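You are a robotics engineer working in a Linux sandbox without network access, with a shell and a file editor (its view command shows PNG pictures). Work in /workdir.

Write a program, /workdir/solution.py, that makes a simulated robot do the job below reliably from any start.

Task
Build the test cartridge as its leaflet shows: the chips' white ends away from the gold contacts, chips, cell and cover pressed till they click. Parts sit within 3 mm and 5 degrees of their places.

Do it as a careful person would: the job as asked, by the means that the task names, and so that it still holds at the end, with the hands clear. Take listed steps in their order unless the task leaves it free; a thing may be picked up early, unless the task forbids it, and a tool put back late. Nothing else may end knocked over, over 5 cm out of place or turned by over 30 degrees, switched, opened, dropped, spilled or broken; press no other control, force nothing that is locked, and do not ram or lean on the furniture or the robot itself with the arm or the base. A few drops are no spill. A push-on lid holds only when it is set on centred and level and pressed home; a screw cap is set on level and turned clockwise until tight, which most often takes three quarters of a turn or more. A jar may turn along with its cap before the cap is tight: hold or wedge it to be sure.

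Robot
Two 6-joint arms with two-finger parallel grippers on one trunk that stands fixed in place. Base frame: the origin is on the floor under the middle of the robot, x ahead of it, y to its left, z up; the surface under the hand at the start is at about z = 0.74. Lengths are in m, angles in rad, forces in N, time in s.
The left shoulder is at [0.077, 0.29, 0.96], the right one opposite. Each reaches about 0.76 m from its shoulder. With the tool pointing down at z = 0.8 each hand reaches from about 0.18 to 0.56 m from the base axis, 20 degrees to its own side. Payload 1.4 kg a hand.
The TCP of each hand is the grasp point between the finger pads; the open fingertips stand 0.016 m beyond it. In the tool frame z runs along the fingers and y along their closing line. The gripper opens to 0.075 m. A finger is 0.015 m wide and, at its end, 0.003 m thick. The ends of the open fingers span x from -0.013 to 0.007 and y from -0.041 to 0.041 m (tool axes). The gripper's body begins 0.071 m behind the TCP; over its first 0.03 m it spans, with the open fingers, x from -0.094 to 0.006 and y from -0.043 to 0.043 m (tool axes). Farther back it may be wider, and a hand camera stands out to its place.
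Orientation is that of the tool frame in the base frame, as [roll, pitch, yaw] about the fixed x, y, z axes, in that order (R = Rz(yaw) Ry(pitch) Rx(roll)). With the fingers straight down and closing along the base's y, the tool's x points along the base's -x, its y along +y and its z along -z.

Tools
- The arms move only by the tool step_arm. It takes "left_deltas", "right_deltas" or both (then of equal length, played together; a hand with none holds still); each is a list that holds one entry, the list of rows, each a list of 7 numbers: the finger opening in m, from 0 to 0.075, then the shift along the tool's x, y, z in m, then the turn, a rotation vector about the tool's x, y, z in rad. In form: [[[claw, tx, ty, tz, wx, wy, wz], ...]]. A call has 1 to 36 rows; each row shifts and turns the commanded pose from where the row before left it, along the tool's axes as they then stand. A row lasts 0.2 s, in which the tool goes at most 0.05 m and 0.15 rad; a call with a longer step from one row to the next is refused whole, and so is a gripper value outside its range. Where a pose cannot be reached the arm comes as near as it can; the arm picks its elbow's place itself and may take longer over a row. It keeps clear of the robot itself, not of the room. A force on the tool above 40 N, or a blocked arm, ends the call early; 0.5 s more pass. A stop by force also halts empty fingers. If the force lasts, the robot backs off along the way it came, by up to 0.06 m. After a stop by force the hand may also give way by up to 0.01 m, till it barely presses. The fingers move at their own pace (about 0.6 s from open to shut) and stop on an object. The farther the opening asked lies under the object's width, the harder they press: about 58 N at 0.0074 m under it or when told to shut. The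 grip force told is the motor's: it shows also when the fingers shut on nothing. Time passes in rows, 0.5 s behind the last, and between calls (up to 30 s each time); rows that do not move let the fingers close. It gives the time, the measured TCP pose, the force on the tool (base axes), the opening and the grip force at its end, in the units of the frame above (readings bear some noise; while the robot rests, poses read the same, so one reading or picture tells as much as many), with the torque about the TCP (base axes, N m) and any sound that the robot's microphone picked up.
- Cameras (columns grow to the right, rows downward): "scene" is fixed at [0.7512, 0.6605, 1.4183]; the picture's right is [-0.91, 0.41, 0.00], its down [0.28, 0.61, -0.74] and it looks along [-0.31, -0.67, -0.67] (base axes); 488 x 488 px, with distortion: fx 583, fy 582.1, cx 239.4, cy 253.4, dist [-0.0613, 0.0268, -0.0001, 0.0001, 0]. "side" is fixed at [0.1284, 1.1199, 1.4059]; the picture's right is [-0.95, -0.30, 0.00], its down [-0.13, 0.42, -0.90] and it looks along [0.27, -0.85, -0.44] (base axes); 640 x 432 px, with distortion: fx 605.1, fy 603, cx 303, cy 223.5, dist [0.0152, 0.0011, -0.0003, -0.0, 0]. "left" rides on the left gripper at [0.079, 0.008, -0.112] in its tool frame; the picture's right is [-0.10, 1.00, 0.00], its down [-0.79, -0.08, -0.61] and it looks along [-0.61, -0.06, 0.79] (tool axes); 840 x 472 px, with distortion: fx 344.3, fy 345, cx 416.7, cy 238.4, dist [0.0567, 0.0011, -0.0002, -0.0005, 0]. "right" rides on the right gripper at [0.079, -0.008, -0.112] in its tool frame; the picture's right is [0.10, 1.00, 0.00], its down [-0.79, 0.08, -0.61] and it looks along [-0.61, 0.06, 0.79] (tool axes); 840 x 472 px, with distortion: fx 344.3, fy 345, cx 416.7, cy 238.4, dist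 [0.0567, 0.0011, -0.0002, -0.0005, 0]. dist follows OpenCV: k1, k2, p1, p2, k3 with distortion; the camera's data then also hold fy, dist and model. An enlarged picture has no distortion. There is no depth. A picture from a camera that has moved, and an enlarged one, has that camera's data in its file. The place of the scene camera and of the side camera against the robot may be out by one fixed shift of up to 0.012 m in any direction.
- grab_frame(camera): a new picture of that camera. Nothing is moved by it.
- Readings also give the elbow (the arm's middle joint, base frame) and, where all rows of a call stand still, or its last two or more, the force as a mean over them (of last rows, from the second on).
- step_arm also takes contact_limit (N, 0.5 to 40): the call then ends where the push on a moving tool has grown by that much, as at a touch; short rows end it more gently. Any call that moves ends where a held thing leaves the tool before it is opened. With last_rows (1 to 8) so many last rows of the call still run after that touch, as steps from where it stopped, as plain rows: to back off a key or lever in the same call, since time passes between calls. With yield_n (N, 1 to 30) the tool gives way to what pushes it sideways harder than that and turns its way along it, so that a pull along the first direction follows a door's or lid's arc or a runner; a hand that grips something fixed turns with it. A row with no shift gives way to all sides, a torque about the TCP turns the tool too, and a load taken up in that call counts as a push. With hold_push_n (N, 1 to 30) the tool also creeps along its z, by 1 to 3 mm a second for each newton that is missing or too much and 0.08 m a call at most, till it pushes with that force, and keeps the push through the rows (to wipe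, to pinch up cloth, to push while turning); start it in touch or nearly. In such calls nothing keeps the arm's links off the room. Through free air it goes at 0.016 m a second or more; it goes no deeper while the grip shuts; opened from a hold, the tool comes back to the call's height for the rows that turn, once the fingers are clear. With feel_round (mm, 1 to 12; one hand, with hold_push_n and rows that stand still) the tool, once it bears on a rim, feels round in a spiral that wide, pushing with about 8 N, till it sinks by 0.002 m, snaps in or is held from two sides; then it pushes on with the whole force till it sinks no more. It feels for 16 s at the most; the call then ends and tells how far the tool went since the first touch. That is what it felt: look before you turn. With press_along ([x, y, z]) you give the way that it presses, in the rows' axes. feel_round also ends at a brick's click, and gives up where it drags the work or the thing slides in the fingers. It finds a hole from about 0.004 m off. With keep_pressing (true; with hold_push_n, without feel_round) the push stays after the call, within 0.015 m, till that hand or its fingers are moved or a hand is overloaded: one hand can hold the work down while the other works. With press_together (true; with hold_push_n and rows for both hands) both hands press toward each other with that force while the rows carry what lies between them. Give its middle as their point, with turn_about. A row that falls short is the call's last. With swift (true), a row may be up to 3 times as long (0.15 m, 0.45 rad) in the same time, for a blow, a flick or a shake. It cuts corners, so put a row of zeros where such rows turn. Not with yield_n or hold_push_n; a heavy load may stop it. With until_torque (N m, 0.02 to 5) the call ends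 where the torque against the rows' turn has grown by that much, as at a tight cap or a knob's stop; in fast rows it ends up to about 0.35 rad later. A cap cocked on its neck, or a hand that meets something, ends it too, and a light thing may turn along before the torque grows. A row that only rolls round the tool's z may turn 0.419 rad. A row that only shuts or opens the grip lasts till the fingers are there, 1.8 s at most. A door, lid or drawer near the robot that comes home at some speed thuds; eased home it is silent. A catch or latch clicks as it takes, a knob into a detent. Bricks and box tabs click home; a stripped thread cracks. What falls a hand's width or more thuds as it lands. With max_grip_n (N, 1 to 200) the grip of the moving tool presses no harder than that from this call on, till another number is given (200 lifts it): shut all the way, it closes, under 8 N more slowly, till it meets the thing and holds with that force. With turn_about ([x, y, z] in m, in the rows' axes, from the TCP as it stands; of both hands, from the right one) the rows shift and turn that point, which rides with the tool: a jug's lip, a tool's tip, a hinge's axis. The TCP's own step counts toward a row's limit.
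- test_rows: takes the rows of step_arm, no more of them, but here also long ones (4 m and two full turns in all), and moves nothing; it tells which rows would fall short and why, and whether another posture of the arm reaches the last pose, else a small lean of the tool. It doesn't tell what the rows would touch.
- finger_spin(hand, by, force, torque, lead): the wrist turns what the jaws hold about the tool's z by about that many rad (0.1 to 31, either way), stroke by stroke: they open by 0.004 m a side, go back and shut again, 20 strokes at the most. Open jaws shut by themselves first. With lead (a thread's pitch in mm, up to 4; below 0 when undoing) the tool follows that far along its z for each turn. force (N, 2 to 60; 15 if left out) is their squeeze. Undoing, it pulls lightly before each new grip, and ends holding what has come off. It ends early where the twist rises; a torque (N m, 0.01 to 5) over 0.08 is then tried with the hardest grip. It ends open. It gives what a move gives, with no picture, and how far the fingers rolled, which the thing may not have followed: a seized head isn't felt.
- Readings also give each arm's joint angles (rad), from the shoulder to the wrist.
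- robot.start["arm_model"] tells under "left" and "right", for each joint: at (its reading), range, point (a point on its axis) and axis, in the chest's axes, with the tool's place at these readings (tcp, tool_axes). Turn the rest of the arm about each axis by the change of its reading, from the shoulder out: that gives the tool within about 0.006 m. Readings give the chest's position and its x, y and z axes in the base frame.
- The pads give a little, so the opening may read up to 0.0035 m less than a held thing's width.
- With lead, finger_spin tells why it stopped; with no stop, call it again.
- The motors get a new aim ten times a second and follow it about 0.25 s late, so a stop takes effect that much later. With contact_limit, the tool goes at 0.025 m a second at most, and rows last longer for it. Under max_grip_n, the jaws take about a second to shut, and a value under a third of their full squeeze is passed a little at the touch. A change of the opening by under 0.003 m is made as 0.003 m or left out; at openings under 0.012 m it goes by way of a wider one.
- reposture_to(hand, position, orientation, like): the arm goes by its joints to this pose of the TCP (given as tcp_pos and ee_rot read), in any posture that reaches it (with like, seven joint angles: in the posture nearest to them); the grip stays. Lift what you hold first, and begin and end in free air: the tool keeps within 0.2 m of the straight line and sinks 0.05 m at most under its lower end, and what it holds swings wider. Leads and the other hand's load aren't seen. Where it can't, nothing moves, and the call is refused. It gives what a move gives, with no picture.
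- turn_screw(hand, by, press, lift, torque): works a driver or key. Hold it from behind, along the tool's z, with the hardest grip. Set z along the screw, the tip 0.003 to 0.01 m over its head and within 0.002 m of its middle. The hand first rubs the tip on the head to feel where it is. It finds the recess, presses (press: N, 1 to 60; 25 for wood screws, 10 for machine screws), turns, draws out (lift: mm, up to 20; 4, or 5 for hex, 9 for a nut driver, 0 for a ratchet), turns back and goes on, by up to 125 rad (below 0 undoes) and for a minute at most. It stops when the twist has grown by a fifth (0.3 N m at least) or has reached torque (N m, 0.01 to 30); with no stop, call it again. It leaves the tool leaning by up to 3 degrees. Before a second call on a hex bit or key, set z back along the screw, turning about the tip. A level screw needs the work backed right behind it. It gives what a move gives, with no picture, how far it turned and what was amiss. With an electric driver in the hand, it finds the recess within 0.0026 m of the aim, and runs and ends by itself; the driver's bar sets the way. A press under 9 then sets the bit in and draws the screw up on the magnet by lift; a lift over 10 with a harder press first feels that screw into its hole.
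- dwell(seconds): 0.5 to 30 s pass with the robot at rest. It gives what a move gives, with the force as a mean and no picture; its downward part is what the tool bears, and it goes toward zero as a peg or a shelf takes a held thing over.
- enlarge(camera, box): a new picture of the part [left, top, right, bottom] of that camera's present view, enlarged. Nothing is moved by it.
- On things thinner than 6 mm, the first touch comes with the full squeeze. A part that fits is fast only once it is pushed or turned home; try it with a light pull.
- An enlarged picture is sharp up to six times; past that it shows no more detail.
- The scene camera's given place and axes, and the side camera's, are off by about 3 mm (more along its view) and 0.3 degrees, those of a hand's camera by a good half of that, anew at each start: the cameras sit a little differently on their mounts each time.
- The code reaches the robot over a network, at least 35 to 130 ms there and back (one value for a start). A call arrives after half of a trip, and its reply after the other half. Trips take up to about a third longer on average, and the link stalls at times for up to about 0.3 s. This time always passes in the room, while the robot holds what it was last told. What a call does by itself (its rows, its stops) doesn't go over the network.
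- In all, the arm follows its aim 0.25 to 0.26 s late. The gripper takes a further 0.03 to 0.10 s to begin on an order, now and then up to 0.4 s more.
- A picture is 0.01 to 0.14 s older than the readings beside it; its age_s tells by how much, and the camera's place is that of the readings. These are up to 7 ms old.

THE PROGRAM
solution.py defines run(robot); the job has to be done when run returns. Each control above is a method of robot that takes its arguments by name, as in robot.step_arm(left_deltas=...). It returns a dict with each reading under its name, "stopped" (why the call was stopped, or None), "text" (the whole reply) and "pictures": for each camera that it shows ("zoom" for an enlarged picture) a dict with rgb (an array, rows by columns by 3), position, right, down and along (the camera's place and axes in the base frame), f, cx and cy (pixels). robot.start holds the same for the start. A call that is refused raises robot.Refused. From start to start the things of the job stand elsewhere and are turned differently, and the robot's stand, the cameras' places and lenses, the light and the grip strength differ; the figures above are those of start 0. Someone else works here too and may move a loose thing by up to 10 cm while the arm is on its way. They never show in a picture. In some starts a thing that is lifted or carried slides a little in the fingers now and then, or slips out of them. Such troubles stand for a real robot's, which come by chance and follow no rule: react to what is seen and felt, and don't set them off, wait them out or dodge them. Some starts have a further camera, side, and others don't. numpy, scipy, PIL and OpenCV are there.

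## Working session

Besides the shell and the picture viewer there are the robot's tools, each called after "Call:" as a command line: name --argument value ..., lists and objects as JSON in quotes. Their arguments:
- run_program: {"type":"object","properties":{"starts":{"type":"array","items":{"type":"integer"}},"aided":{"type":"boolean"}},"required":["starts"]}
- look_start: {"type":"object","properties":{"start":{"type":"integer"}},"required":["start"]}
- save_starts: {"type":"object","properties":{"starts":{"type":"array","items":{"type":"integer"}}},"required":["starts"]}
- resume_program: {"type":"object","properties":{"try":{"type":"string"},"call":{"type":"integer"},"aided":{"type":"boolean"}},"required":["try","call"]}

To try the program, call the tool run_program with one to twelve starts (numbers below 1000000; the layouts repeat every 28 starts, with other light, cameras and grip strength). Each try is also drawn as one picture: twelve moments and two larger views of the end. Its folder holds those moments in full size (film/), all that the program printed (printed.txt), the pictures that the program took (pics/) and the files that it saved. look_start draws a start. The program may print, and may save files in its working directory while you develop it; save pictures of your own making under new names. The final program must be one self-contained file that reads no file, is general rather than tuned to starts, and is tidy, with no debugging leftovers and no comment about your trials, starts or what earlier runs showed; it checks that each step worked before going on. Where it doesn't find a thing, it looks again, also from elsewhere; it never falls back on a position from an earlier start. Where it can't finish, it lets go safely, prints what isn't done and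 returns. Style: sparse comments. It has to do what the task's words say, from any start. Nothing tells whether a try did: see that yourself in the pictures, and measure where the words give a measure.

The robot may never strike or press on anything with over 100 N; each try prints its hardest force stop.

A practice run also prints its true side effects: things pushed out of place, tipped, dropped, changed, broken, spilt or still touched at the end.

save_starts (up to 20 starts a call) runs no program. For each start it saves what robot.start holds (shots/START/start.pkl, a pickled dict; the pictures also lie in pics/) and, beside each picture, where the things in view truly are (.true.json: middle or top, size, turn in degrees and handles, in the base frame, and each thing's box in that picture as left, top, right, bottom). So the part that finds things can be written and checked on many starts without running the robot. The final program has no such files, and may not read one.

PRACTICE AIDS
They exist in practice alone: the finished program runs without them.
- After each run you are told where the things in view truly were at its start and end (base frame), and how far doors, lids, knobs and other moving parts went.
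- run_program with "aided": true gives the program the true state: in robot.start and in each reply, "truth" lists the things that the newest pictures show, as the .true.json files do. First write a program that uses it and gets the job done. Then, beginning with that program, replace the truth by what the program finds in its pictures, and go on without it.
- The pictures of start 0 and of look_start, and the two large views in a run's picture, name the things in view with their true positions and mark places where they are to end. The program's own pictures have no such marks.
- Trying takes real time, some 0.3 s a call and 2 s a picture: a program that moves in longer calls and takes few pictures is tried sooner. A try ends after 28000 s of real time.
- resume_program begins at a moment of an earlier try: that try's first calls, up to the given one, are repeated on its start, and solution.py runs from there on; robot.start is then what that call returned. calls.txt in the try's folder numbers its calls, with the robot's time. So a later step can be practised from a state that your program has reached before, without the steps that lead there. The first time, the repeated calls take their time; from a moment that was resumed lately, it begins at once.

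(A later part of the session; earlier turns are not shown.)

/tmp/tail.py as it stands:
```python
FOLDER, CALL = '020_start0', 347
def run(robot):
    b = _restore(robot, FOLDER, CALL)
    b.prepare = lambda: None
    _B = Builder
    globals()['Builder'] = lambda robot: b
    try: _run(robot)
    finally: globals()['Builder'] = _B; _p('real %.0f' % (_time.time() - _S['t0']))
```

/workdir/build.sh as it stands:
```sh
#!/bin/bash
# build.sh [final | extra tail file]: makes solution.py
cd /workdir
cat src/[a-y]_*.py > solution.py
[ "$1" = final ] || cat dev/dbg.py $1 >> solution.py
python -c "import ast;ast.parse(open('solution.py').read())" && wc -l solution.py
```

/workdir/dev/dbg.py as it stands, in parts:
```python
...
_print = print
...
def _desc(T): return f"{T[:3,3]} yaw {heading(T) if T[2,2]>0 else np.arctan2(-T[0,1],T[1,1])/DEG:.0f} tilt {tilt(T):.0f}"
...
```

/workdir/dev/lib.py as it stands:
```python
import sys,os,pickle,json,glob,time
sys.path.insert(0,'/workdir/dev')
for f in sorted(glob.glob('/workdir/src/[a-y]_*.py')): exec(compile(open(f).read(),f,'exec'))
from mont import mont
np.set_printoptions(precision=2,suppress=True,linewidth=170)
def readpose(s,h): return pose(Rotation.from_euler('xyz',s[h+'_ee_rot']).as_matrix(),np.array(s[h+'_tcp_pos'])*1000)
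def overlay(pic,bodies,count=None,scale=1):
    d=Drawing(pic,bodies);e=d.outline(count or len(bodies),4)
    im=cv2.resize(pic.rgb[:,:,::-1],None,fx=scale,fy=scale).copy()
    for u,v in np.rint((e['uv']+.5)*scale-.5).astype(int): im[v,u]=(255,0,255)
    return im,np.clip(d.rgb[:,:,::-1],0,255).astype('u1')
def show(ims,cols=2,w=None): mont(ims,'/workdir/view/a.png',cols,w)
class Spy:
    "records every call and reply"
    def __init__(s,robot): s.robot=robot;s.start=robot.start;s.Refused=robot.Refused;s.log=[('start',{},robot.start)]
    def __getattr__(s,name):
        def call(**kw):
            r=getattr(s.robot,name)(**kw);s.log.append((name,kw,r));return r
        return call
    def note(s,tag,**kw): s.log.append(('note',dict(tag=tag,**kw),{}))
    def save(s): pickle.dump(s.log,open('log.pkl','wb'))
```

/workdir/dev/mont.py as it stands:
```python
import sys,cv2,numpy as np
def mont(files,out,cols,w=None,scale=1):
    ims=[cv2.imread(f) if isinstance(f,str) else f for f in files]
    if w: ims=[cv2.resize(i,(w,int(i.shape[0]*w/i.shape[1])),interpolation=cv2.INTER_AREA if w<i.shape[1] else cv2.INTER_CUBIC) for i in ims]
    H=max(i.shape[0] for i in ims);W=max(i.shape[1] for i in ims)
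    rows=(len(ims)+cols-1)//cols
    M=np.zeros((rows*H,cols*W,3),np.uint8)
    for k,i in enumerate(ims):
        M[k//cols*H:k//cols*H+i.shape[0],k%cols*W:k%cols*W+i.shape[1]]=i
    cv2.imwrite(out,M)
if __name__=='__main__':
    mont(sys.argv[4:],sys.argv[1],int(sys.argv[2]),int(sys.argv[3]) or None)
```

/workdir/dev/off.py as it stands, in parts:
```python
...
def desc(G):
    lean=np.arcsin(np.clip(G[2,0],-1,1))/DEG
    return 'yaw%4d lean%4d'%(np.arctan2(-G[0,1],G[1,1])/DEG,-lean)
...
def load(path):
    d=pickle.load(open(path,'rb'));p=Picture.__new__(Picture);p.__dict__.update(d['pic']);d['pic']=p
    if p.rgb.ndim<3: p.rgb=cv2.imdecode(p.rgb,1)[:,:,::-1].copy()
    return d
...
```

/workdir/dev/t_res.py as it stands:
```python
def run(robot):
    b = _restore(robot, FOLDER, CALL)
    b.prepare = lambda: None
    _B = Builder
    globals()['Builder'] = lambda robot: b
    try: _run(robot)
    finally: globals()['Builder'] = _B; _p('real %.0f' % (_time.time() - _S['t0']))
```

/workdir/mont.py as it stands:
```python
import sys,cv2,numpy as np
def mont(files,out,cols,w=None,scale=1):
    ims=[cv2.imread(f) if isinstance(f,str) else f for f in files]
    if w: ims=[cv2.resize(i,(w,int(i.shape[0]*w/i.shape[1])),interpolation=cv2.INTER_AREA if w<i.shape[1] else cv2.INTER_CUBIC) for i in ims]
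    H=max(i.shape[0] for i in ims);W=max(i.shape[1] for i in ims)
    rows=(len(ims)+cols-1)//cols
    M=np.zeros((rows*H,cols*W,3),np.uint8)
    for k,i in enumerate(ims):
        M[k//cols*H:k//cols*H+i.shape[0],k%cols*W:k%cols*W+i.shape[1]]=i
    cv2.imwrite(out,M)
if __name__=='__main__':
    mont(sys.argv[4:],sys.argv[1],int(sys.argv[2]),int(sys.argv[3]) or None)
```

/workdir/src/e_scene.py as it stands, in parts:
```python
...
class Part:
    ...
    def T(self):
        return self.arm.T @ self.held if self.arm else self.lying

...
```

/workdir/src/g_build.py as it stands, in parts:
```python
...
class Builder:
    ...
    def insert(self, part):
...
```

Call:
run_program --starts '[2,3,9,10,17,20]'

```text
start 2: the program ran to its end; ended at 417 s after 341 calls; force stops 0; side effects: none; picture: runs/026_start2/film.png
truly, at the start (base frame, m): cartridge board middle [0.573, 0.155, 0.767], turned -90.0 degrees; program chip middle [0.383, 0.184, 0.745], turned 171.0 degrees; picture chip middle [0.431, -0.057, 0.756], turned 38.0 degrees; memory chip middle [0.442, 0.003, 0.756], turned 148.0 degrees; logic chip middle [0.48, -0.155, 0.763], turned -90.0 degrees; coin cell middle [0.48, -0.225, 0.763], turned -90.0 degrees; cartridge cover middle [0.598, -0.049, 0.761], turned 79.0 degrees; cartridge bottom shell middle [0.51, -0.03, 0.757], turned -90.0 degrees; cartridge kit board middle [0.525, -0.03, 0.751], turned -90.0 degrees
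truly, at the end (base frame, m): cartridge board middle [0.51, -0.031, 0.762], turned -90.0 degrees; program chip middle [0.515, 0.014, 0.765], turned -90.0 degrees; picture chip middle [0.515, -0.009, 0.766], turned -90.0 degrees; memory chip middle [0.514, -0.032, 0.766], turned -90.0 degrees; logic chip middle [0.515, -0.05, 0.765], turned -91.0 degrees; coin cell middle [0.516, -0.073, 0.765], turned -90.0 degrees; cartridge cover middle [0.51, -0.03, 0.764], turned -90.0 degrees
[341] The cartridge is built.

start 3: the program ran to its end; ended at 478 s after 410 calls; force stops 0; side effects: none; picture: runs/026_start3/film.png
truly, at the start (base frame, m): cartridge board middle [0.573, 0.255, 0.767], turned -90.0 degrees; program chip middle [0.435, 0.209, 0.756], turned -86.0 degrees; picture chip middle [0.397, 0.015, 0.745], turned 151.0 degrees; memory chip middle [0.527, 0.374, 0.745], turned -35.0 degrees; logic chip middle [0.48, -0.055, 0.763], turned -90.0 degrees; coin cell middle [0.48, -0.125, 0.763], turned -90.0 degrees; cartridge cover middle [0.598, 0.055, 0.761], turned -96.0 degrees
truly, at the end (base frame, m): cartridge board middle [0.509, 0.07, 0.762], turned -90.0 degrees; program chip middle [0.514, 0.115, 0.765], turned -89.0 degrees; picture chip middle [0.514, 0.092, 0.765], turned -90.0 degrees; memory chip middle [0.514, 0.069, 0.765], turned -90.0 degrees; logic chip middle [0.514, 0.051, 0.765], turned -89.0 degrees; coin cell middle [0.516, 0.028, 0.765], turned -90.0 degrees; cartridge cover middle [0.51, 0.07, 0.764], turned -90.0 degrees
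[292] Trouble: the coin cell is badly held
[410] The cartridge is built.

start 9: the program ran to its end; ended at 370 s after 299 calls; force stops 0; side effects: none; picture: runs/026_start9/film.png
truly, at the start (base frame, m): cartridge board middle [0.573, 0.105, 0.767], turned -90.0 degrees; program chip middle [0.567, 0.224, 0.745], turned 156.0 degrees; picture chip middle [0.655, 0.138, 0.745], turned 0.0 degrees; memory chip middle [0.434, 0.005, 0.756], turned 121.0 degrees; logic chip middle [0.48, -0.205, 0.763], turned -90.0 degrees; coin cell middle [0.48, -0.275, 0.763], turned -90.0 degrees; cartridge cover middle [0.576, -0.282, 0.761], turned -80.0 degrees
truly, at the end (base frame, m): cartridge board middle [0.51, -0.081, 0.762], turned -90.0 degrees; program chip middle [0.515, -0.036, 0.765], turned -90.0 degrees; picture chip middle [0.515, -0.059, 0.765], turned -90.0 degrees; memory chip middle [0.515, -0.082, 0.765], turned -91.0 degrees; logic chip middle [0.514, -0.1, 0.765], turned -91.0 degrees; coin cell middle [0.516, -0.123, 0.765], turned -91.0 degrees; cartridge cover middle [0.51, -0.08, 0.764], turned -90.0 degrees
[299] The cartridge is built.

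start 10: the program ran to its end; ended at 143 s after 78 calls; force stops 0; side effects: none; picture: runs/026_start10/film.png
truly, at the start (base frame, m): cartridge board middle [0.573, 0.205, 0.767], turned -90.0 degrees; program chip middle [0.517, 0.198, 0.756], turned 44.0 degrees; picture chip middle [0.387, 0.095, 0.745], turned 2.0 degrees; memory chip middle [0.429, 0.217, 0.756], turned -158.0 degrees; logic chip middle [0.48, -0.105, 0.763], turned -90.0 degrees; coin cell middle [0.48, -0.175, 0.763], turned -90.0 degrees; cartridge cover middle [0.573, -0.165, 0.761], turned -90.0 degrees
truly, at the end (base frame, m): cartridge board middle [0.573, 0.205, 0.767], turned -90.0 degrees; program chip middle [0.517, 0.198, 0.756], turned 44.0 degrees; picture chip middle [0.387, 0.095, 0.745], turned 2.0 degrees; memory chip middle [0.429, 0.217, 0.756], turned -158.0 degrees; logic chip middle [0.48, -0.105, 0.763], turned -90.0 degrees; coin cell middle [0.48, -0.175, 0.763], turned -90.0 degrees; cartridge cover middle [0.573, -0.165, 0.761], turned -90.0 degrees
[22] Trouble: the board is not where it was
[31] Trouble: the board is not where it was
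[40] Trouble: the board is not where it was
[49] Trouble: the board is not where it was
[58] Trouble: the board is not where it was
[67] Trouble: the board is not where it was
[76] Trouble: the board is not where it was
[76] Giving up: the board is not where it was
[78] Not fitted: board, program chip, picture chip, memory chip, logic chip, coin cell, cover

start 17: the program ran to its end; ended at 680 s after 513 calls; force stops 0; side effects: none; picture: runs/026_start17/film.png
truly, at the start (base frame, m): cartridge board middle [0.573, 0.305, 0.767], turned -90.0 degrees; program chip middle [0.652, 0.357, 0.745], turned -14.0 degrees; picture chip middle [0.444, 0.314, 0.759], turned 60.0 degrees; memory chip middle [0.596, 0.443, 0.745], turned -129.0 degrees; logic chip middle [0.48, -0.005, 0.763], turned -90.0 degrees; coin cell middle [0.48, -0.075, 0.763], turned -90.0 degrees; cartridge cover middle [0.603, 0.012, 0.761], turned -106.0 degrees
truly, at the end (base frame, m): cartridge board middle [0.51, 0.12, 0.762], turned -90.0 degrees; program chip middle [0.514, 0.165, 0.766], turned -90.0 degrees; picture chip middle [0.514, 0.142, 0.766], turned -90.0 degrees; memory chip middle [0.514, 0.119, 0.765], turned -90.0 degrees; logic chip middle [0.514, 0.1, 0.765], turned -90.0 degrees; coin cell middle [0.516, 0.078, 0.765], turned -90.0 degrees; cartridge cover middle [0.51, 0.12, 0.764], turned -90.0 degrees; cartridge bottom shell middle [0.51, 0.12, 0.757], turned -90.0 degrees; cartridge kit board middle [0.525, 0.12, 0.751], turned -90.0 degrees
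[138] Trouble: the big chip is not where it was
[147] Trouble: the big chip is not where it was
[154] Trouble: there is no way to take the big chip
[211] Trouble: the hand does not come to its place
[384] Trouble: the coin cell does not go in
[442] Trouble: the place for the cover is not to be seen
[513] The cartridge is built.

start 20: the program ran to its end; ended at 315 s after 295 calls; force stops 0; side effects: none; picture: runs/026_start20/film.png
truly, at the start (base frame, m): cartridge board middle [0.573, 0.105, 0.767], turned -90.0 degrees; program chip middle [0.444, 0.041, 0.756], turned -164.0 degrees; picture chip middle [0.535, 0.011, 0.756], turned 106.0 degrees; memory chip middle [0.436, 0.143, 0.756], turned -34.0 degrees; logic chip middle [0.48, -0.205, 0.763], turned -90.0 degrees; coin cell middle [0.48, -0.275, 0.763], turned -90.0 degrees; cartridge cover middle [0.563, -0.223, 0.761], turned -74.0 degrees
truly, at the end (base frame, m): cartridge board middle [0.511, -0.081, 0.762], turned -90.0 degrees; program chip middle [0.515, -0.036, 0.765], turned -90.0 degrees; picture chip middle [0.515, -0.059, 0.765], turned -91.0 degrees; memory chip middle [0.515, -0.082, 0.765], turned -90.0 degrees; logic chip middle [0.515, -0.1, 0.765], turned -90.0 degrees; coin cell middle [0.517, -0.123, 0.765], turned -90.0 degrees; cartridge cover middle [0.51, -0.08, 0.764], turned -90.0 degrees; cartridge bottom shell middle [0.51, -0.08, 0.757], turned -90.0 degrees
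[295] The cartridge is built.
```

```bash
cd /workdir; head -60 runs/026_start10/log.txt | cut -c1-220; ls runs/026_start10/o0[0-2]*
```

```text
[  2] mount left [-0.5 -0.4  3.3]
[  4] mount right [-3.1  1.7  0.5]
[  5] kit [520.5  20.1 751. ] yaw -0 tilt 0 -0.2
[  6] search left [ 316.7  139.3 1005.2] yaw -0 tilt 160
[  7] look left wide [-2.2 16.1 -9.1  3.4  4.5 -0.9] 0.81 497
[  8] FOUND bottom shell [505.5  20.1 751. ] yaw -0 tilt 0
[  9] FOUND board [570.2 204.9 763.2] yaw -0 tilt 0
[ 10] FOUND logic chip [ 475.9 -104.3  758.2] yaw -0 tilt 0
[ 11] FOUND coin cell [ 475.7 -174.5  761.4] yaw -0 tilt 1
[ 12] FOUND cover [ 568.  -164.5  751.8] yaw -0 tilt 0
[ 12] identify cover [ 573.  -164.3  751. ] True (1.6s)
[ 13] FOUND big chip [384.1  96.  750.1] yaw -88 tilt 180
[ 13] identify program chip [383.4  95.9 740. ] True (2.8s)
[ 14] FOUND program chip [512.8 198.  752.3] yaw 134 tilt 0
[ 14] identify program chip [528.1 194.8 751. ] True (1.2s)
[ 15] identify picture chip [ 583.4 -210.2  751. ] False (4.2s)
[ 16] FOUND memory chip [426.  217.5 751.8] yaw -68 tilt 1
[ 16] identify picture chip [424.5 219.7 751. ] True (1.1s)
[ 16] PICK board [570.2 204.9 763.2] yaw -0 tilt 0 t=9 real=41
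[ 18]   look left wide [-29.3  -4.9 -18.2  -1.8   9.5  -0. ] 0.79 455
[ 19]   find board True [-8.3  0.2 -7.4  0.2  2.  -0. ] 0.78 1190
[ 19]   close left w 38.0 [566.6 206.3 776.3] yaw -90 tilt 160
[ 21]   find board False [ 0.8 -0.4 -0.5 -0.6 -1.7  0.4] 0.04 64
[ 22]   find board False [-0.  -0.1  0.9  2.6  1.6  0.8] 0.13 189
[ 22]   home 0   look 0.79
[ 22]   gripped 47.7 [ 0.7 -0.5  8.1 -0.3 -0.  -0.2]
[ 22] Trouble: the board is not where it was
[ 22] RECOVER t=28 real=54
[ 25] search left [502.  205.9 899.5] yaw -0 tilt 170
[ 26] look left wide [ 6.4 -3.8 13.9 -0.1 -1.2 -0. ] 0.89 726
[ 27] FOUND board [569.7 204.8 762.8] yaw -0 tilt 0
[ 27] PICK board [569.7 204.8 762.8] yaw -0 tilt 0 t=40 real=64
[ 29]   look left wide [0. 0. 0. 0. 0. 0.] 0.19 65
[ 30]   find board False [-0.3 -0.2 -0.2  1.3  0.2  0.1] 0.08 148
[ 31]   find board False [ 0.2 -0.   0.1  1.  -0.5  2.5] 0.10 146
[ 31] Trouble: the board is not where it was
[ 31] RECOVER t=45 real=74
[ 34] search left [509.3 205.5 899.3] yaw -0 tilt 170
[ 36] FOUND board [569.7 204.8 762.9] yaw -0 tilt 0
[ 36] PICK board [569.7 204.8 762.9] yaw -0 tilt 0 t=58 real=84
[ 38]   look left wide [0. 0. 0. 0. 0. 0.] 0.19 64
[ 39]   find board False [ 0.1 -0.4 -0.2  0.3  0.2  1.2] 0.09 142
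[ 40]   find board False [-0.5 -0.5 -0.5  0.6  0.5  1.1] 0.09 134
[ 40] Trouble: the board is not where it was
[ 40] RECOVER t=63 real=92
[ 43] search left [509.8 205.3 899.1] yaw -0 tilt 170
[ 45] FOUND board [569.8 204.8 762.8] yaw -0 tilt 0
[ 45] PICK board [569.8 204.8 762.8] yaw -0 tilt 0 t=75 real=104
[ 47]   look left wide [0. 0. 0. 0. 0. 0.] 0.19 60
[ 48]   find board False [-0.3 -0.7 -0.2  0.1  0.5  1.3] 0.09 151
[ 49]   find board False [-0.5 -0.3 -0.4  1.   0.7  0.7] 0.10 150
[ 49] Trouble: the board is not where it was
[ 49] RECOVER t=81 real=114
[ 52] search left [509.7 205.  899. ] yaw -0 tilt 170
[ 54] FOUND board [569.7 204.8 762.9] yaw -0 tilt 0
[ 54] PICK board [569.7 204.8 762.9] yaw -0 tilt 0 t=93 real=124
[ 56]   look left wide [0. 0. 0. 0. 0. 0.] 0.19 62
[ 57]   find board False [-0.2 -0.3 -0.4  1.8  0.3  0.9] 0.09 162
[ 58]   find board False [ 0.5 -0.8 -0.1  0.6 -0.1  1.9] 0.09 131
[ 58] Trouble: the board is not where it was
runs/026_start10/o007_1.jpg
runs/026_start10/o012_2.jpg
runs/026_start10/o013_3.jpg
runs/026_start10/o014_4.jpg
runs/026_start10/o015_5.jpg
runs/026_start10/o016_6.jpg
runs/026_start10/o016_7.jpg
runs/026_start10/o018_8.jpg
runs/026_start10/o019_9.jpg
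runs/026_start10/o021_0.jpg
runs/026_start10/o022_1.jpg
runs/026_start10/o022_2.jpg
runs/026_start10/o022_3.jpg
runs/026_start10/o026_4.jpg
runs/026_start10/o027_5.jpg
runs/026_start10/o029_6.jpg
```

```bash
cd /workdir && cut -c1-240 runs/026_start17/log.txt | sed -n 1,200p
```

```text
[  2] mount left [-0.6 -0.4  2. ]
[  4] mount right [ 0.7 -1.3 -2. ]
[  5] kit [527.3 124.4 751. ] yaw -0 tilt 0 -0.0
[  6] search left [ 316.3  140.6 1005.5] yaw -0 tilt 160
[  8] FOUND bottom shell [512.3 124.4 751. ] yaw -0 tilt 0
[  9] FOUND board [575.8 309.5 763.6] yaw -0 tilt 0
[ 10] FOUND logic chip [482.6  -0.1 758.2] yaw -0 tilt 0
[ 11] FOUND coin cell [482.8 -70.3 761.3] yaw -0 tilt 1
[ 12] FOUND cover [605.8  16.6 751.3] yaw -16 tilt 0
[ 12] identify cover [603.2   5.4 751. ] True (1.4s)
[ 13] FOUND picture chip [447.7 317.7 755.4] yaw 150 tilt 12
[ 13] identify program chip [451.9 317.7 751. ] True (2.0s)
[ 14] identify program chip [453.1 317.1 751. ] False (4.5s)
[ 15] identify program chip [615.  -22.7 751. ] False (3.7s)
[ 16] FOUND big chip [548.8 299.2 764.7] yaw -90 tilt 136
[ 16] identify program chip [555.9 318.4 751. ] True (4.3s)
[ 17] FOUND big chip [654.7 361.1 751. ] yaw -105 tilt 180
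[ 17] identify program chip [644.1 358.1 740. ] True (1.7s)
[ 17] PICK board [575.8 309.5 763.6] yaw -0 tilt 0 t=10 real=48
[ 20]   close left w 38.0 [579.4 306.6 785.4] yaw 90 tilt 170
[ 24]   home 2 [1.2 1.6 4.3] [-0.6  0.5 -1.5 -0.1  0.4  0. ] look 0.88
[ 27]   gripped 37.4 [-1.4 -0.4 -1.3 -0.1  0.1 -0. ]
[ 29] INSERT board [573.6 308.2 778.7] yaw -0 tilt 0 t=39 real=69
[ 36]   home 2 [0.9 2.2 3.1] [ 0.4  0.2  0.  -0.1  0.   0.1] look 0.89
[ 38]   misfit [0.3 0.2 0.1] [-0.3 -0.1  0.2  0.  -0.1  0. ]
[ 41] misfit [0.3 0.3 0.2] [-0.3  0.1  0.3 -0.  -0.1  0. ]
[ 41] PICK picture chip [447.7 317.7 755.4] yaw 150 tilt 12 t=51 real=95
[ 44]   close left w 36.5 [443.2 318.7 776.4] yaw 60 tilt 164
[ 48]   home 2 [-0.4  1.9  2.7] [ 0.2 -0.5 -1.1 -0.1  0.1 -0. ] look 0.91
[ 51]   gripped 35.6 [ 0.4 -0.1 -0.8 -0.2 -0.1 -0.1]
[ 53] INSERT picture chip [445.8 317.8 770.6] yaw 150 tilt 12 t=66 real=115
[ 60]   home 2 [0.9 0.7 3.3] [-0.1 -0.  -1.1 -0.   0.1 -0. ] look 0.91
[ 62]   misfit [0.2 4.3 0.4] [-0.2  0.   4.3 -0.1 -0.4  0. ]
[ 66]   *** heard: snap
[ 67]   bear True [-4.  2.  6.] [-0.  0. 13.] [ 4. -2. 17.] [ 2. -0. 21.] grip 45 [515.6 148.2 784.4] yaw -90 tilt 170
[ 70] misfit [0.1 1.3 0.5] [-0.1 -0.   1.3  0.5  0.1 -0.1]
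[ 70] PICK big chip [654.7 361.1 751. ] yaw -105 tilt 180 t=86 real=150
[ 73]   close left w 36.5 [650.  362.4 757.5] yaw -14 tilt 145
[ 75]   home 1  [-0.2  0.7  1.4 -0.1  0.6 -0.3] look 0.90
[ 78]   gripped 35.6 [ 0.7  0.1 -0.4  0.1  0.4  0. ]
[ 80] HAND_OVER big chip [654.  361.1 763.4] yaw -104 tilt 179 t=97 real=164
[ 85]   look right wide [10.6 -4.2 -7.3 -1.3  8.7 -0.3] 0.80 666
[ 86]   read True big chip -> program chip [   1.1    0.4   -0.4  -53.2 -170.3   22.7]
[ 86]   close right w 15.8 [369.   36.7 862.8] yaw 55 tilt 102
[ 90]   home 2 [ 0.1 -2.1 -1.1] [ 0.   0.2 -0.8 -0.1 -0.5 -0.1] look 0.80
[ 93]   gripped 14.8 [ 0.4 -0.1 -0.8 -0.3 -0.2  0.1]
[ 97] LAY_DOWN program chip [373.5  57.2 861.4] yaw 5 tilt 83 t=126 real=199
[ 99]   look right wide [ 0.8 -5.9  1.4 -2.8 -0.1  1.4] 0.86 1648
[106] PICK program chip [380.3  54.4 741.1] yaw -60 tilt 0 t=137 real=213
[110]   close left w 36.5 [379.9  53.5 763.3] yaw 30 tilt 170
[114]   home 2 [-0.2  0.3  3.2] [ 0.5  0.3 -0.6 -0.2  0.   0. ] look 0.84
[117]   gripped 35.6 [ 0.8  0.8  0.2 -0.1 -0.   0.2]
[119] INSERT program chip [381.   54.8 753.9] yaw -60 tilt 0 t=157 real=233
[126]   home 2 [0.1 1.5 3. ] [ 0.1 -0.  -1.1  0.5  0.2 -0. ] look 0.70
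[128]   misfit [0.3 4.5 0.5] [-0.2  0.1  4.5  0.5  0.1  0.1]
[130]   *** heard: snap
[131]   bear True [3. 1. 6.] [-0.  1. 11.] grip 45 [515.6 168.4 786.6] yaw 90 tilt 170
[134] misfit [0.1 1.  0.3] [-0.1  0.   1.   0.3 -0.   0. ]
[134] PICK big chip [548.8 299.2 764.7] yaw -90 tilt 136 t=173 real=260
[137]   find big chip False [ 0.  0. -0. -0.  0.  0.] 0.00 0
[138]   find big chip False [-0.  0. -0.  0.  0. -0.] 0.00 0
[138] Trouble: the big chip is not where it was
[138] RECOVER t=178 real=267
[141] search left [492.  299.5 898.5] yaw -0 tilt 170
[143] FOUND big chip [598.3 446.9 750.4] yaw 141 tilt 180
[143] identify memory chip [595.6 446.5 740. ] True (1.1s)
[143] PICK big chip [598.3 446.9 750.4] yaw 141 tilt 180 t=188 real=275
[146]   find big chip False [ 0.   0.   0.  -0.4  0.1  0. ] 0.00 0
[147]   find big chip False [ 0.   0.   0.  -0.4  0.1  0. ] 0.00 0
[147] Trouble: the big chip is not where it was
[147] RECOVER t=193 real=282
[150] search left [524.3 447.5 893.1] yaw -0 tilt 165
[152] identify memory chip [480.4 264.  751. ] False (1.7s)
[153] identify memory chip [486.3 318.  751. ] False (1.6s)
[154] FOUND big chip [656.4  72.2 746.1] yaw -94 tilt 41
[154] identify memory chip [651.2  70.1 740. ] True (2.2s)
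[154] PICK big chip [656.4  72.2 746.1] yaw -94 tilt 41 t=203 real=301
[154] Trouble: there is no way to take the big chip
[154] RECOVER t=203 real=301
[157] search left [547.7  71.9 870. ] yaw -0 tilt 150
[159] identify memory chip [566.9 272.8 751. ] False (1.6s)
[160] identify memory chip [567.3  -3.9 751. ] False (2.1s)
[161] identify memory chip [584.6  55.6 751. ] False (2.3s)
[162] identify memory chip [637.7  34.5 740. ] False (1.6s)
[163] identify memory chip [576.1 -44.1 751. ] False (2.2s)
[164] search left [ 316.9  140.  1005.4] yaw 0 tilt 160
[166] identify memory chip [503.7 152.4 761. ] False (2.0s)
[167] identify memory chip [571.9 336.  751. ] False (2.0s)
[168] FOUND big chip [665.  436.2 750.4] yaw -38 tilt 180
[168] identify memory chip [658.5 436.2 740. ] True (1.1s)
[168] PICK big chip [665.  436.2 750.4] yaw -38 tilt 180 t=234 real=345
[170]   look left wide [0. 0. 0. 0. 0. 0.] 0.00 0
[171]   close left w 36.5 [661.2 430.5 757. ] yaw 52 tilt 139
[173]   home 1  [ 0.3  0.4  0.7 -0.4  0.1 -0.1] look 0.00
[178]   gripped 35.6 [ 1.1  0.3  0.4 -0.5  0.  -0. ]
[180]   find big chip True [ 1.4  0.6 -0.7 -7.1  5.6  0. ] 0.74 622
[180] HAND_OVER big chip [664.7 435.4 761.8] yaw -38 tilt 172 t=253 real=362
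[182]   find big chip True [-0.1  1.2  0.8  8.8 -2.2  3.8] 0.78 668
[187]   read True big chip -> memory chip [ 2.2  0.5  0.3 -0.8  0.6 -1.5]
[187]   close right w 15.8 [370.7  37.9 834.7] yaw 78 tilt 92
[211]   home 12 [36.4 -8.5 -2.1] [ 16.9 -10.8   0.2] [ 2.5 -6.1  5.1] [ 1.6 -4.   5.9] [-1.5 -8.2  4.9] [ 3.1 -6.8  6.2] [-2.2 -6.4  5. ] [ 1.  -3.3  5.7] [-2.1 -8.4  4.7] [ 0.5 -5.9  4.9] [ -1.1 -10.7   5.2] [ 1.4 -8.8  5.9 -1.2 -0.6  0.3]
[211]   gripped 25.7 [  0.2 -20.9   6.4  -1.2  -0.6   0.3]
[211] Trouble: the hand does not come to its place
[211] RECOVER t=288 real=421
[215]   SET_ASIDE memory chip [371.   78.  849.7] yaw -99 tilt 92 t=299 real=436
[217]     STOP stopped in row 16 (left hand): the force on the tool changed by as much as was asked; the 
[220] search left [340.4  90.1 904. ] yaw -0 tilt 176
[222] FOUND memory chip [387.1  89.8 750.1] yaw -75 tilt 180
[222] PICK memory chip [387.1  89.8 750.1] yaw -75 tilt 180 t=313 real=459
[225]   close left w 15.8 [386.6  90.  756.4] yaw -75 tilt 179
[229]   home 2 [-3.2  1.7  0.4] [ 0.  -1.1 -0.1 -0.4  0.1 -0.3] look 0.86
[232]   gripped 15.1 [-0.  -1.4 -0.1 -0.2  0.1 -0.1]
[234] HAND_OVER memory chip [386.   89.3 765.9] yaw -75 tilt 179 t=327 real=486
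[240]   close right w 36.5 [371.5 -65.5 861.6] yaw -81 tilt 115
[246]   home 3 [ 38.  -40.   47.7] [ 2.2 -1.2 -0.1] [ 0.7 -0.8  0.1 -0.   0.1 -0.3] look 0.66
[253]   gripped 35.6 [ 0.4  0.2 -1.5 -0.4  0.4 -0.2]
[257] LAY_DOWN memory chip [366.3 -45.6 861.4] yaw 57 tilt 99 t=363 real=552
[259]   look right wide [-6.9 -2.   1.7  0.5 -0.1  0. ] 0.79 575
[266]   find memory chip False [ 0.3  0.8  0.2  8.8 -1.2  0.4] 0.05 10
[267]   find memory chip True [ -0.5   0.5   9.    7.  -25.9  10.1] 0.93 303
[267] PICK memory chip [ 419.3 -115.9  749. ] yaw 32 tilt 25 t=377 real=586
[271]   close left w 36.5 [ 411.  -117.6  768. ] yaw -56 tilt 151
[275]   home 2 [-4.9 -0.3 -0.1] [-0.1  0.2 -0.1  0.1 -0.3 -0.1] look 0.93
[278]   gripped 35.9 [ 0.1 -1.  -0.4  0.3 -0.1  0.1]
[280] INSERT memory chip [ 415.3 -122.5  763.6] yaw 30 tilt 24 t=397 real=615
[289]   home 3 [-2.8  1.2 -1.8] [ 0.6 -1.2  0.1] [-0.4  0.2  0.5  0.2  0.3 -0.1] look 0.75
[291]   misfit [0.4 4.8 0.2] [-0.4  0.   4.8  0.2  0.  -0.1]
[298]   bear False [ 2. -2.  6.] [ 4. -2. 13.] [ 4. -2. 17.] [ 2. -1. 22.] [ 1. -1. 25.] [-2.  1. 28.] grip 45 [515.3 125.2 783.9] yaw -90 tilt 175
[301] misfit [0.2 3.  1.8] [-0.1  0.   3.   1.  -1.4 -0.3]
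[301] PRESS memory chip [515.8 123.5 762.9] yaw -0 tilt 2 t=420 real=679
[307]   home 2 [-2.6  0.2 -1.3] [-0.3 -0.6  1.  -0.1 -0.3 -0.2] look 0.86
[310]   *** heard: snap
[311]   bear True [-1.  0.  2.] [ 3. -1. 12.] [ 1. -0. 14.] grip 0 [516.1 121.4 789.4] yaw -90 tilt 165
[313] PICK logic chip [482.6  -0.1 758.2] yaw -0 tilt 0 t=432 real=700
[316]   close left w 26.4 [482.3   1.5 780.5] yaw -90 tilt 160
[320]   home 2 [-2.7 -0.2 -0.3] [-0.5 -0.3 -0.5  0.1 -0.1  0. ] look 0.94
[323]   gripped 25.5 [ 0.2  1.   0.2  0.4 -0.1  0.4]
[325] INSERT logic chip [480.6  -1.8 772.3] yaw -0 tilt 0 t=442 real=720
[332]   home 2 [-3.1  0.2 -0.2] [ 0.2 -0.  -0.7  0.1  0.2 -0.2] look 0.81
[334]   misfit [0.2 4.6 0.1] [ 0.   0.2  4.6 -0.1 -0.1 -0.1]
[336]   *** heard: snap
[337]   bear True [0. 1. 7.] [ 0.  1. 12.] grip 46 [516.  107.7 786.4] yaw -90 tilt 160
[340] misfit [0.3 0.2 0.5] [ 0.2  0.2  0.2  0.5 -0.1 -0.2]
[340] PICK coin cell [482.8 -70.3 761.3] yaw -0 tilt 1 t=456 real=764
[343]   close left w 24.6 [482.3 -66.8 779.3] yaw -90 tilt 149
[347]   home 2 [-2.9  0.5 -0.1] [-0.  -0.4 -0.4  0.2  0.5 -0. ] look 0.98
[350]   gripped 23.4 [-0.1  0.1 -2.   0.2  0.3  0. ]
[352]   find coin cell True [-0.5 -1.6  3.1 -2.4  7.7  1. ] 0.81 136
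[352] INSERT coin cell [481.  -73.2 777.4] yaw 1 tilt 9 t=469 real=785
[365]   home 5 [-3.1 -0.5 -1.2] [-0.8  0.2 -0.7] [-1.1 -0.  -0.8] [ 0.3  0.5 -0.1] [ 0.3 -0.1  0.5 -0.   0.   0.1] look 0.73
[367]   misfit [0.5 4.4 0.1] [-0.1  0.5  4.4 -0.1  0.   0.2]
[372]   home 2 [-4.2 -0.1 -2.8] [-0.2 -0.4  0.2  0.   0.  -0. ] look 0.74
[374]   misfit [0.4 4.5 0. ] [-0.3 -0.2  4.5 -0.  -0.  -0. ]
[381]   home 3 [-3.5 -0.4 -3. ] [-0.6 -0.6 -0.1] [-0.1  0.4  0.2 -0.1  0.1 -0. ] look 0.71
[383]   misfit [0.9 4.3 0.4] [-0.6  0.6  4.3 -0.3  0.2  0.1]
[384] Trouble: the coin cell does not go in
[384] RECOVER t=503 real=863
[386]   SET_ASIDE coin cell [516.2  81.9 790.4] yaw 0 tilt 0 t=505 real=865
[387]     STOP stopped in row 12 (left hand): the force on the tool changed by as much as was asked; the 
[390] search left [455.4  80.6 896.7] yaw -0 tilt 170
[392] find coin cell False [ 0.   0.4 -0.3 -0.2 -0.1 -0.3] 0.08 28
[393] FOUND coin cell [517.5  82.4 764.2] yaw -1 tilt 0
[393] misfit [0.7 2.1 0.3] [-0.5 -0.   2.1 -0.2 -0.2 -0.6]
[393] INSPECT coin cell [517.5  82.4 764.2] yaw -1 tilt 0 t=515 real=885
[396] misfit [0.9 1.8 0.2] [-0.7  0.2  1.8 -0.1 -0.2 -0.5]
[396] PRESS coin cell [517.3  82.7 763.9] yaw -1 tilt 0 t=518 real=890
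[402]   home 2 [0.7 3.2 0.5] [ 0.6 -0.1  0.4 -0.2 -0.1 -0.1] look 0.76
[406]   *** heard: snap
[407]   bear True [-0.  1.  2.] [-2.  1. 11.] [-3.  1. 16.] [ 0. -0. 21.] grip 0 [520.1  81.8 784.5] yaw -0 tilt 165
[409] PICK cover [605.8  16.6 751.3] yaw -16 tilt 0 t=532 real=914
[412]   look right wide [-9.2 -3.1  1.6  0.2  0.1  0. ] 0.82 612
[413]   close right w 58.0 [596.1 -12.2 773.3] yaw 74 tilt 135
[415]   find cover False [ 0.8 -0.2 -1.  -0.1 -0.5  2.9] 0.02 8
[416]   find cover True [ 5.1 -0.2  2.8  0.  -0.2 -0.1] 0.89 340
[418]   find cover False [ 0.8  0.3  0.5  0.3 -0.   0.2] 0.06 30
[419]   find cover True [-0.6  0.2  1.3 -1.2  1.7  0.8] 0.15 46
[421]   find cover False [ 0.3 -1.   0.4  2.4 -2.4 -0.4] 0.16 75
[422]   find cover True [ 5.5  3.9  7.6  0.2 -2.5 -2.6] 0.93 332
[426]   home 5 [ 34.1 -79.6  32.1] [15.   3.2  9.6] [-1.5 -3.1  3.2] [-0.5 -2.6 -1. ] [ 1.4 -0.6  1.   0.3  0.2  0.7] look 0.82
[433]   gripped 57.5 [ 1.7 -2.2 -0.1  0.4  0.2  0.6]
[435] INSERT cover [601.2  20.2 764.2] yaw -15 tilt 0 t=562 real=962
[437]   look right wide [-4.3 -3.8 -7.3 -0.6  0.6  0. ] 0.89 414
[442]   look right zoom [0. 0. 0. 0. 0. 0.] 0.21 98
[442]   home 1  [ 57.  -77.8  11.4 -10.6   0.   -6. ] look 0.21
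[442] Trouble: the place for the cover is not to be seen
[442] RECOVER t=570 real=980
[444]   SET_ASIDE cover [516.2 126.3 783.5] yaw -0 tilt 1 t=573 real=986
[446]     STOP stopped in row 14 (right hand): the force on the tool changed by as much as was asked; the
[448] misfit [0. 0. 0.] [0. 0. 0. 0. 0. 0.]
[448] INSPECT bottom shell [512.3 124.4 751. ] yaw -0 tilt 0 t=583 real=1000
[452] misfit [0.7 0.2 0.7] [ 0.6  0.1  0.2 -0.1 -0.7  0. ]
[453] search left [ 318.4  138.7 1003.1] yaw 0 tilt 160
[455] find cover False [ 0.1  1.3 -0.6  0.1 -0.4  0.1] 0.10 83
[456] find cover True [  4.9  -1.1  -0.4   9.  -12.6   1.2] 0.84 620
[457] identify cover [426.4  46.3 740. ] False (1.7s)
[458] identify cover [506.9 144.2 761. ] False (1.7s)
[459] identify cover [655.4 241.5 740. ] False (1.6s)
[460] identify cover [400.7 127.2 740. ] False (1.5s)
[461] identify cover [480.  326.8 751. ] False (1.6s)
[463] search right [ 315.5 -128.2 1008. ] yaw 0 tilt 160
```

```bash
cd /workdir && rm -f view/a.png; python mont.py view/a.png 2 700 runs/026_start10/o018_8.jpg runs/026_start10/o019_9.jpg runs/026_start10/o021_0.jpg runs/026_start10/o022_1.jpg runs/026_start10/o029_6.jpg runs/026_start10/o026_4.jpg; sed -n 17,32p runs/026_start10/calls.txt | cut -c1-200
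```

```text
17 25.5 s step_arm
18 25.7 s grab_frame
19 26.0 s enlarge
20 28.0 s step_arm
21 28.1 s enlarge
22 28.7 s enlarge
23 30.5 s step_arm
24 35.7 s step_arm
25 39.6 s step_arm
26 39.7 s grab_frame
27 40.0 s enlarge
28 45.3 s step_arm
29 45.4 s grab_frame
30 45.8 s enlarge
31 46.6 s enlarge
32 48.3 s step_arm
```

View /workdir/view/a.png

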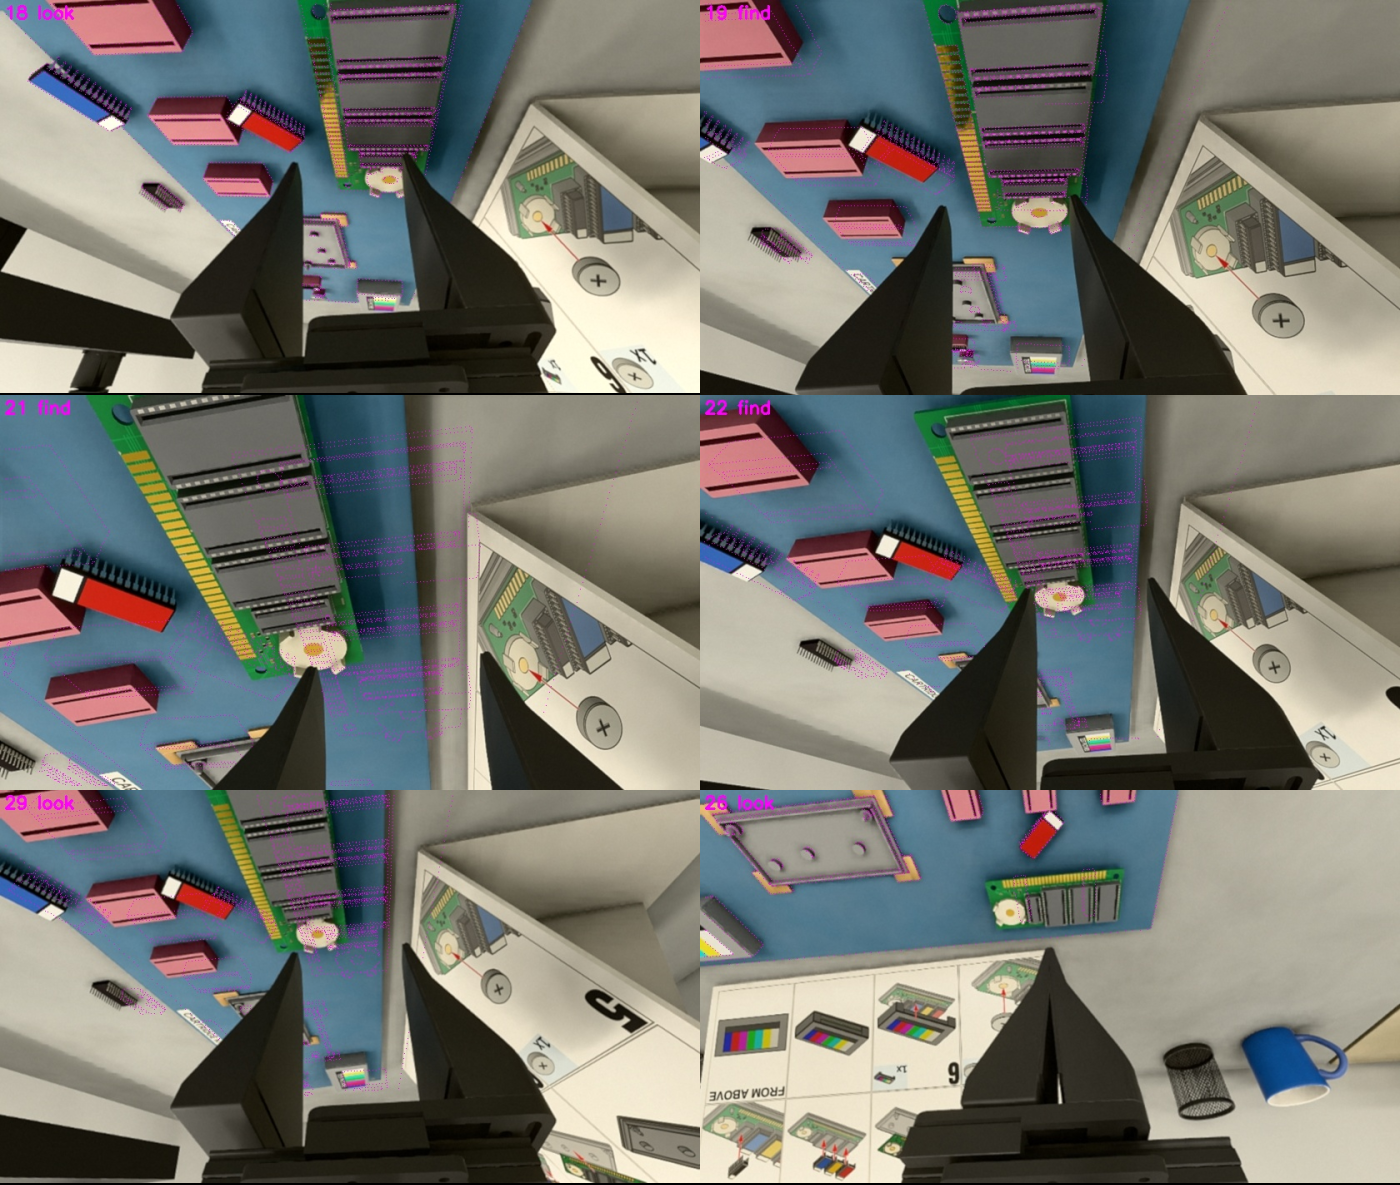

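```bash
cd /workdir && ls runs/026_start10/pics | head -30 | tr '\n' ' '; cd /tmp && cat > t3.py <<'EOF'
import sys;sys.path.insert(0,'/workdir/dev')
from off import *
out=sys.stdout.write
for n in (19,21,22,30):
    d=load(f'/workdir/runs/026_start10/d{n:03d}_find.pkl');out(f"{n} {_desc(d['state']['arms']['left'][0])} pic {d['pic'].T[:3,3]}\n") if 0 else out(f"{n} {d['state']['arms']['left'][0][:3,3]} {desc(d['state']['arms']['left'][0])} pic {d['pic'].T[:3,3]}\n")
for f in sorted(glob.glob('/workdir/runs/026_start10/pics/*left*.json'))[:16]+sorted(glob.glob('/workdir/runs/026_start10/pics/*zoom*.json'))[:20]:
    j=json.load(open(f))
    if 'position' in j: out(f"{f[-20:]} {np.array(j['position'])*1000} {np.array(j['along'])} {j.get('age_s')}\n")
EOF
python t3.py
```

```text
000_left.json 000_left.png 000_right.json 000_right.png 000_scene.json 000_scene.png 000_side.json 000_side.png 002_zoom.json 002_zoom.png 004_zoom.json 004_zoom.png 005_scene.json 005_scene.png 007_left.json 007_left.png 008_zoom.json 008_zoom.png 010_zoom.json 010_zoom.png 011_zoom.json 011_zoom.png 012_zoom.json 012_zoom.png 013_zoom.json 013_zoom.png 014_zoom.json 014_zoom.png 015_zoom.json 015_zoom.png 19 [558.4  198.99 794.99] yaw -90 lean  22 pic [572.93 312.61 865.66]
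21 [567.23 205.79 784.4 ] yaw -90 lean  20 pic [576.75 316.72 860.  ]
22 [567.23 205.79 784.4 ] yaw -90 lean  20 pic [576.75 316.72 860.  ]
30 [573.34 206.84 809.96] yaw -90 lean  19 pic [579.72 317.46 886.36]
0/pics/000_left.json [ 178.1  472.1 1072.3] [ 0.6  -0.06 -0.8 ] 0.076
0/pics/007_left.json [ 205.   146.7 1084.3] [ 0.84 -0.06 -0.54] 0.081
0/pics/021_left.json [594.3 307.6 896.2] [-0.02 -0.88 -0.48] 0.105
0/pics/030_left.json [ 406.3  200.7 1005.8] [ 0.81 -0.06 -0.58] 0.093
0/pics/034_left.json [598.7 312.3 918.7] [ 0.04 -0.85 -0.52] 0.095
0/pics/041_left.json [410.4 204.5 995.9] [ 0.8  -0.06 -0.6 ] 0.095
0/pics/045_left.json [599.4 311.8 920.7] [ 0.04 -0.86 -0.52] 0.096
0/pics/052_left.json [410.8 204.1 995.4] [ 0.8  -0.06 -0.6 ] 0.109
0/pics/056_left.json [599.9 311.5 920.6] [ 0.04 -0.85 -0.52] 0.077
0/pics/063_left.json [410.6 203.9 995.2] [ 0.8  -0.06 -0.6 ] 0.08
0/pics/067_left.json [599.3 311.8 919.8] [ 0.04 -0.86 -0.52] 0.105
0/pics/074_left.json [410.6 203.7 995.3] [ 0.8  -0.06 -0.6 ] 0.084
0/pics/078_left.json [600.2 311.7 921.1] [ 0.04 -0.86 -0.52] 0.096
0/pics/085_left.json [410.6 203.5 995.7] [ 0.8  -0.06 -0.6 ] 0.092
0/pics/089_left.json [600.2 311.6 921.5] [ 0.04 -0.85 -0.52] 0.087
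0/pics/002_zoom.json [ 200.9  416.9 1062.5] [ 0.61 -0.06 -0.79] 0.108
0/pics/004_zoom.json [ 200.4 -419.1 1062.4] [ 0.61  0.06 -0.79] 0.107
0/pics/008_zoom.json [ 205.   146.8 1084.3] [ 0.84 -0.06 -0.54] 0.095
0/pics/010_zoom.json [ 205.   146.8 1084.3] [ 0.84 -0.06 -0.54] 0.09
0/pics/011_zoom.json [ 205.   146.8 1084.3] [ 0.84 -0.06 -0.54] 0.078
0/pics/012_zoom.json [ 205.   146.8 1084.3] [ 0.84 -0.06 -0.54] 0.079
0/pics/013_zoom.json [ 205.   146.8 1084.3] [ 0.84 -0.06 -0.54] 0.103
0/pics/014_zoom.json [ 205.   146.8 1084.3] [ 0.84 -0.06 -0.54] 0.099
0/pics/015_zoom.json [ 205.   146.8 1084.3] [ 0.84 -0.06 -0.54] 0.09
0/pics/016_zoom.json [ 205.   146.8 1084.3] [ 0.84 -0.06 -0.54] 0.088
0/pics/018_zoom.json [ 204.9  146.8 1084.3] [ 0.84 -0.06 -0.54] 0.102
0/pics/022_zoom.json [594.4 307.9 896.3] [-0.02 -0.88 -0.48] 0.083
0/pics/024_zoom.json [598.9 311.  893.5] [ 0.02 -0.86 -0.51] 0.108
0/pics/025_zoom.json [598.1 311.1 892.5] [ 0.02 -0.86 -0.51] 0.077
0/pics/031_zoom.json [ 406.3  200.7 1005.8] [ 0.81 -0.06 -0.58] 0.104
0/pics/035_zoom.json [598.7 312.3 918.7] [ 0.04 -0.85 -0.52] 0.082
0/pics/036_zoom.json [598.7 312.4 918.7] [ 0.04 -0.85 -0.52] 0.108
0/pics/042_zoom.json [410.4 204.5 995.9] [ 0.8  -0.06 -0.6 ] 0.109
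0/pics/046_zoom.json [599.4 311.8 920.7] [ 0.04 -0.86 -0.52] 0.1
0/pics/047_zoom.json [599.5 311.8 920.7] [ 0.04 -0.86 -0.52] 0.096
```

```bash
cd /workdir && ls runs/026_start10/film; cat res.sh; ls dev; cat > dev/tail_probe.py <<'EOF'
def run(robot):
    r = robot.start
    _print(r['text'][:1500])
    for cam in ('scene', 'side', 'left'):
        try: robot.grab_frame(camera=cam)
        except Exception as e: _print(e)
    r = robot.dwell(seconds=2); _print(r['text'][:1500]); robot.grab_frame(camera='left')
EOF
./build.sh dev/tail_probe.py
```

```text
00_0s.png
01_10s.png
02_15s.png
03_36s.png
04_54s.png
05_63s.png
06_81s.png
07_89s.png
08_107s.png
09_125s.png
10_134s.png
11_143s.png
#!/bin/bash
# res.sh folder call: builds a solution that goes on from a saved state
cd /workdir; (echo "FOLDER, CALL = '$1', $2"; cat dev/t_res.py) > /tmp/tail.py; ./build.sh /tmp/tail.py
__pycache__
back.py
base.py
cal_lib.py
calib0.py
calib1.py
calib2.py
calib3.py
dbg.py
ed.py
exp.py
fing0.py
fing1.py
finger.pkl
lib.py
mont.py
off.py
ortho.py
plantest.py
prof.py
pshapes.py
reach.py
refits.py
small.py
stiff.py
t_press.py
t_res.py
t_stiff.py
t_stop.py
tab.py
tail_cal.py
views.pkl
views1.pkl
views2.pkl
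views3.pkl
2098 solution.py
```

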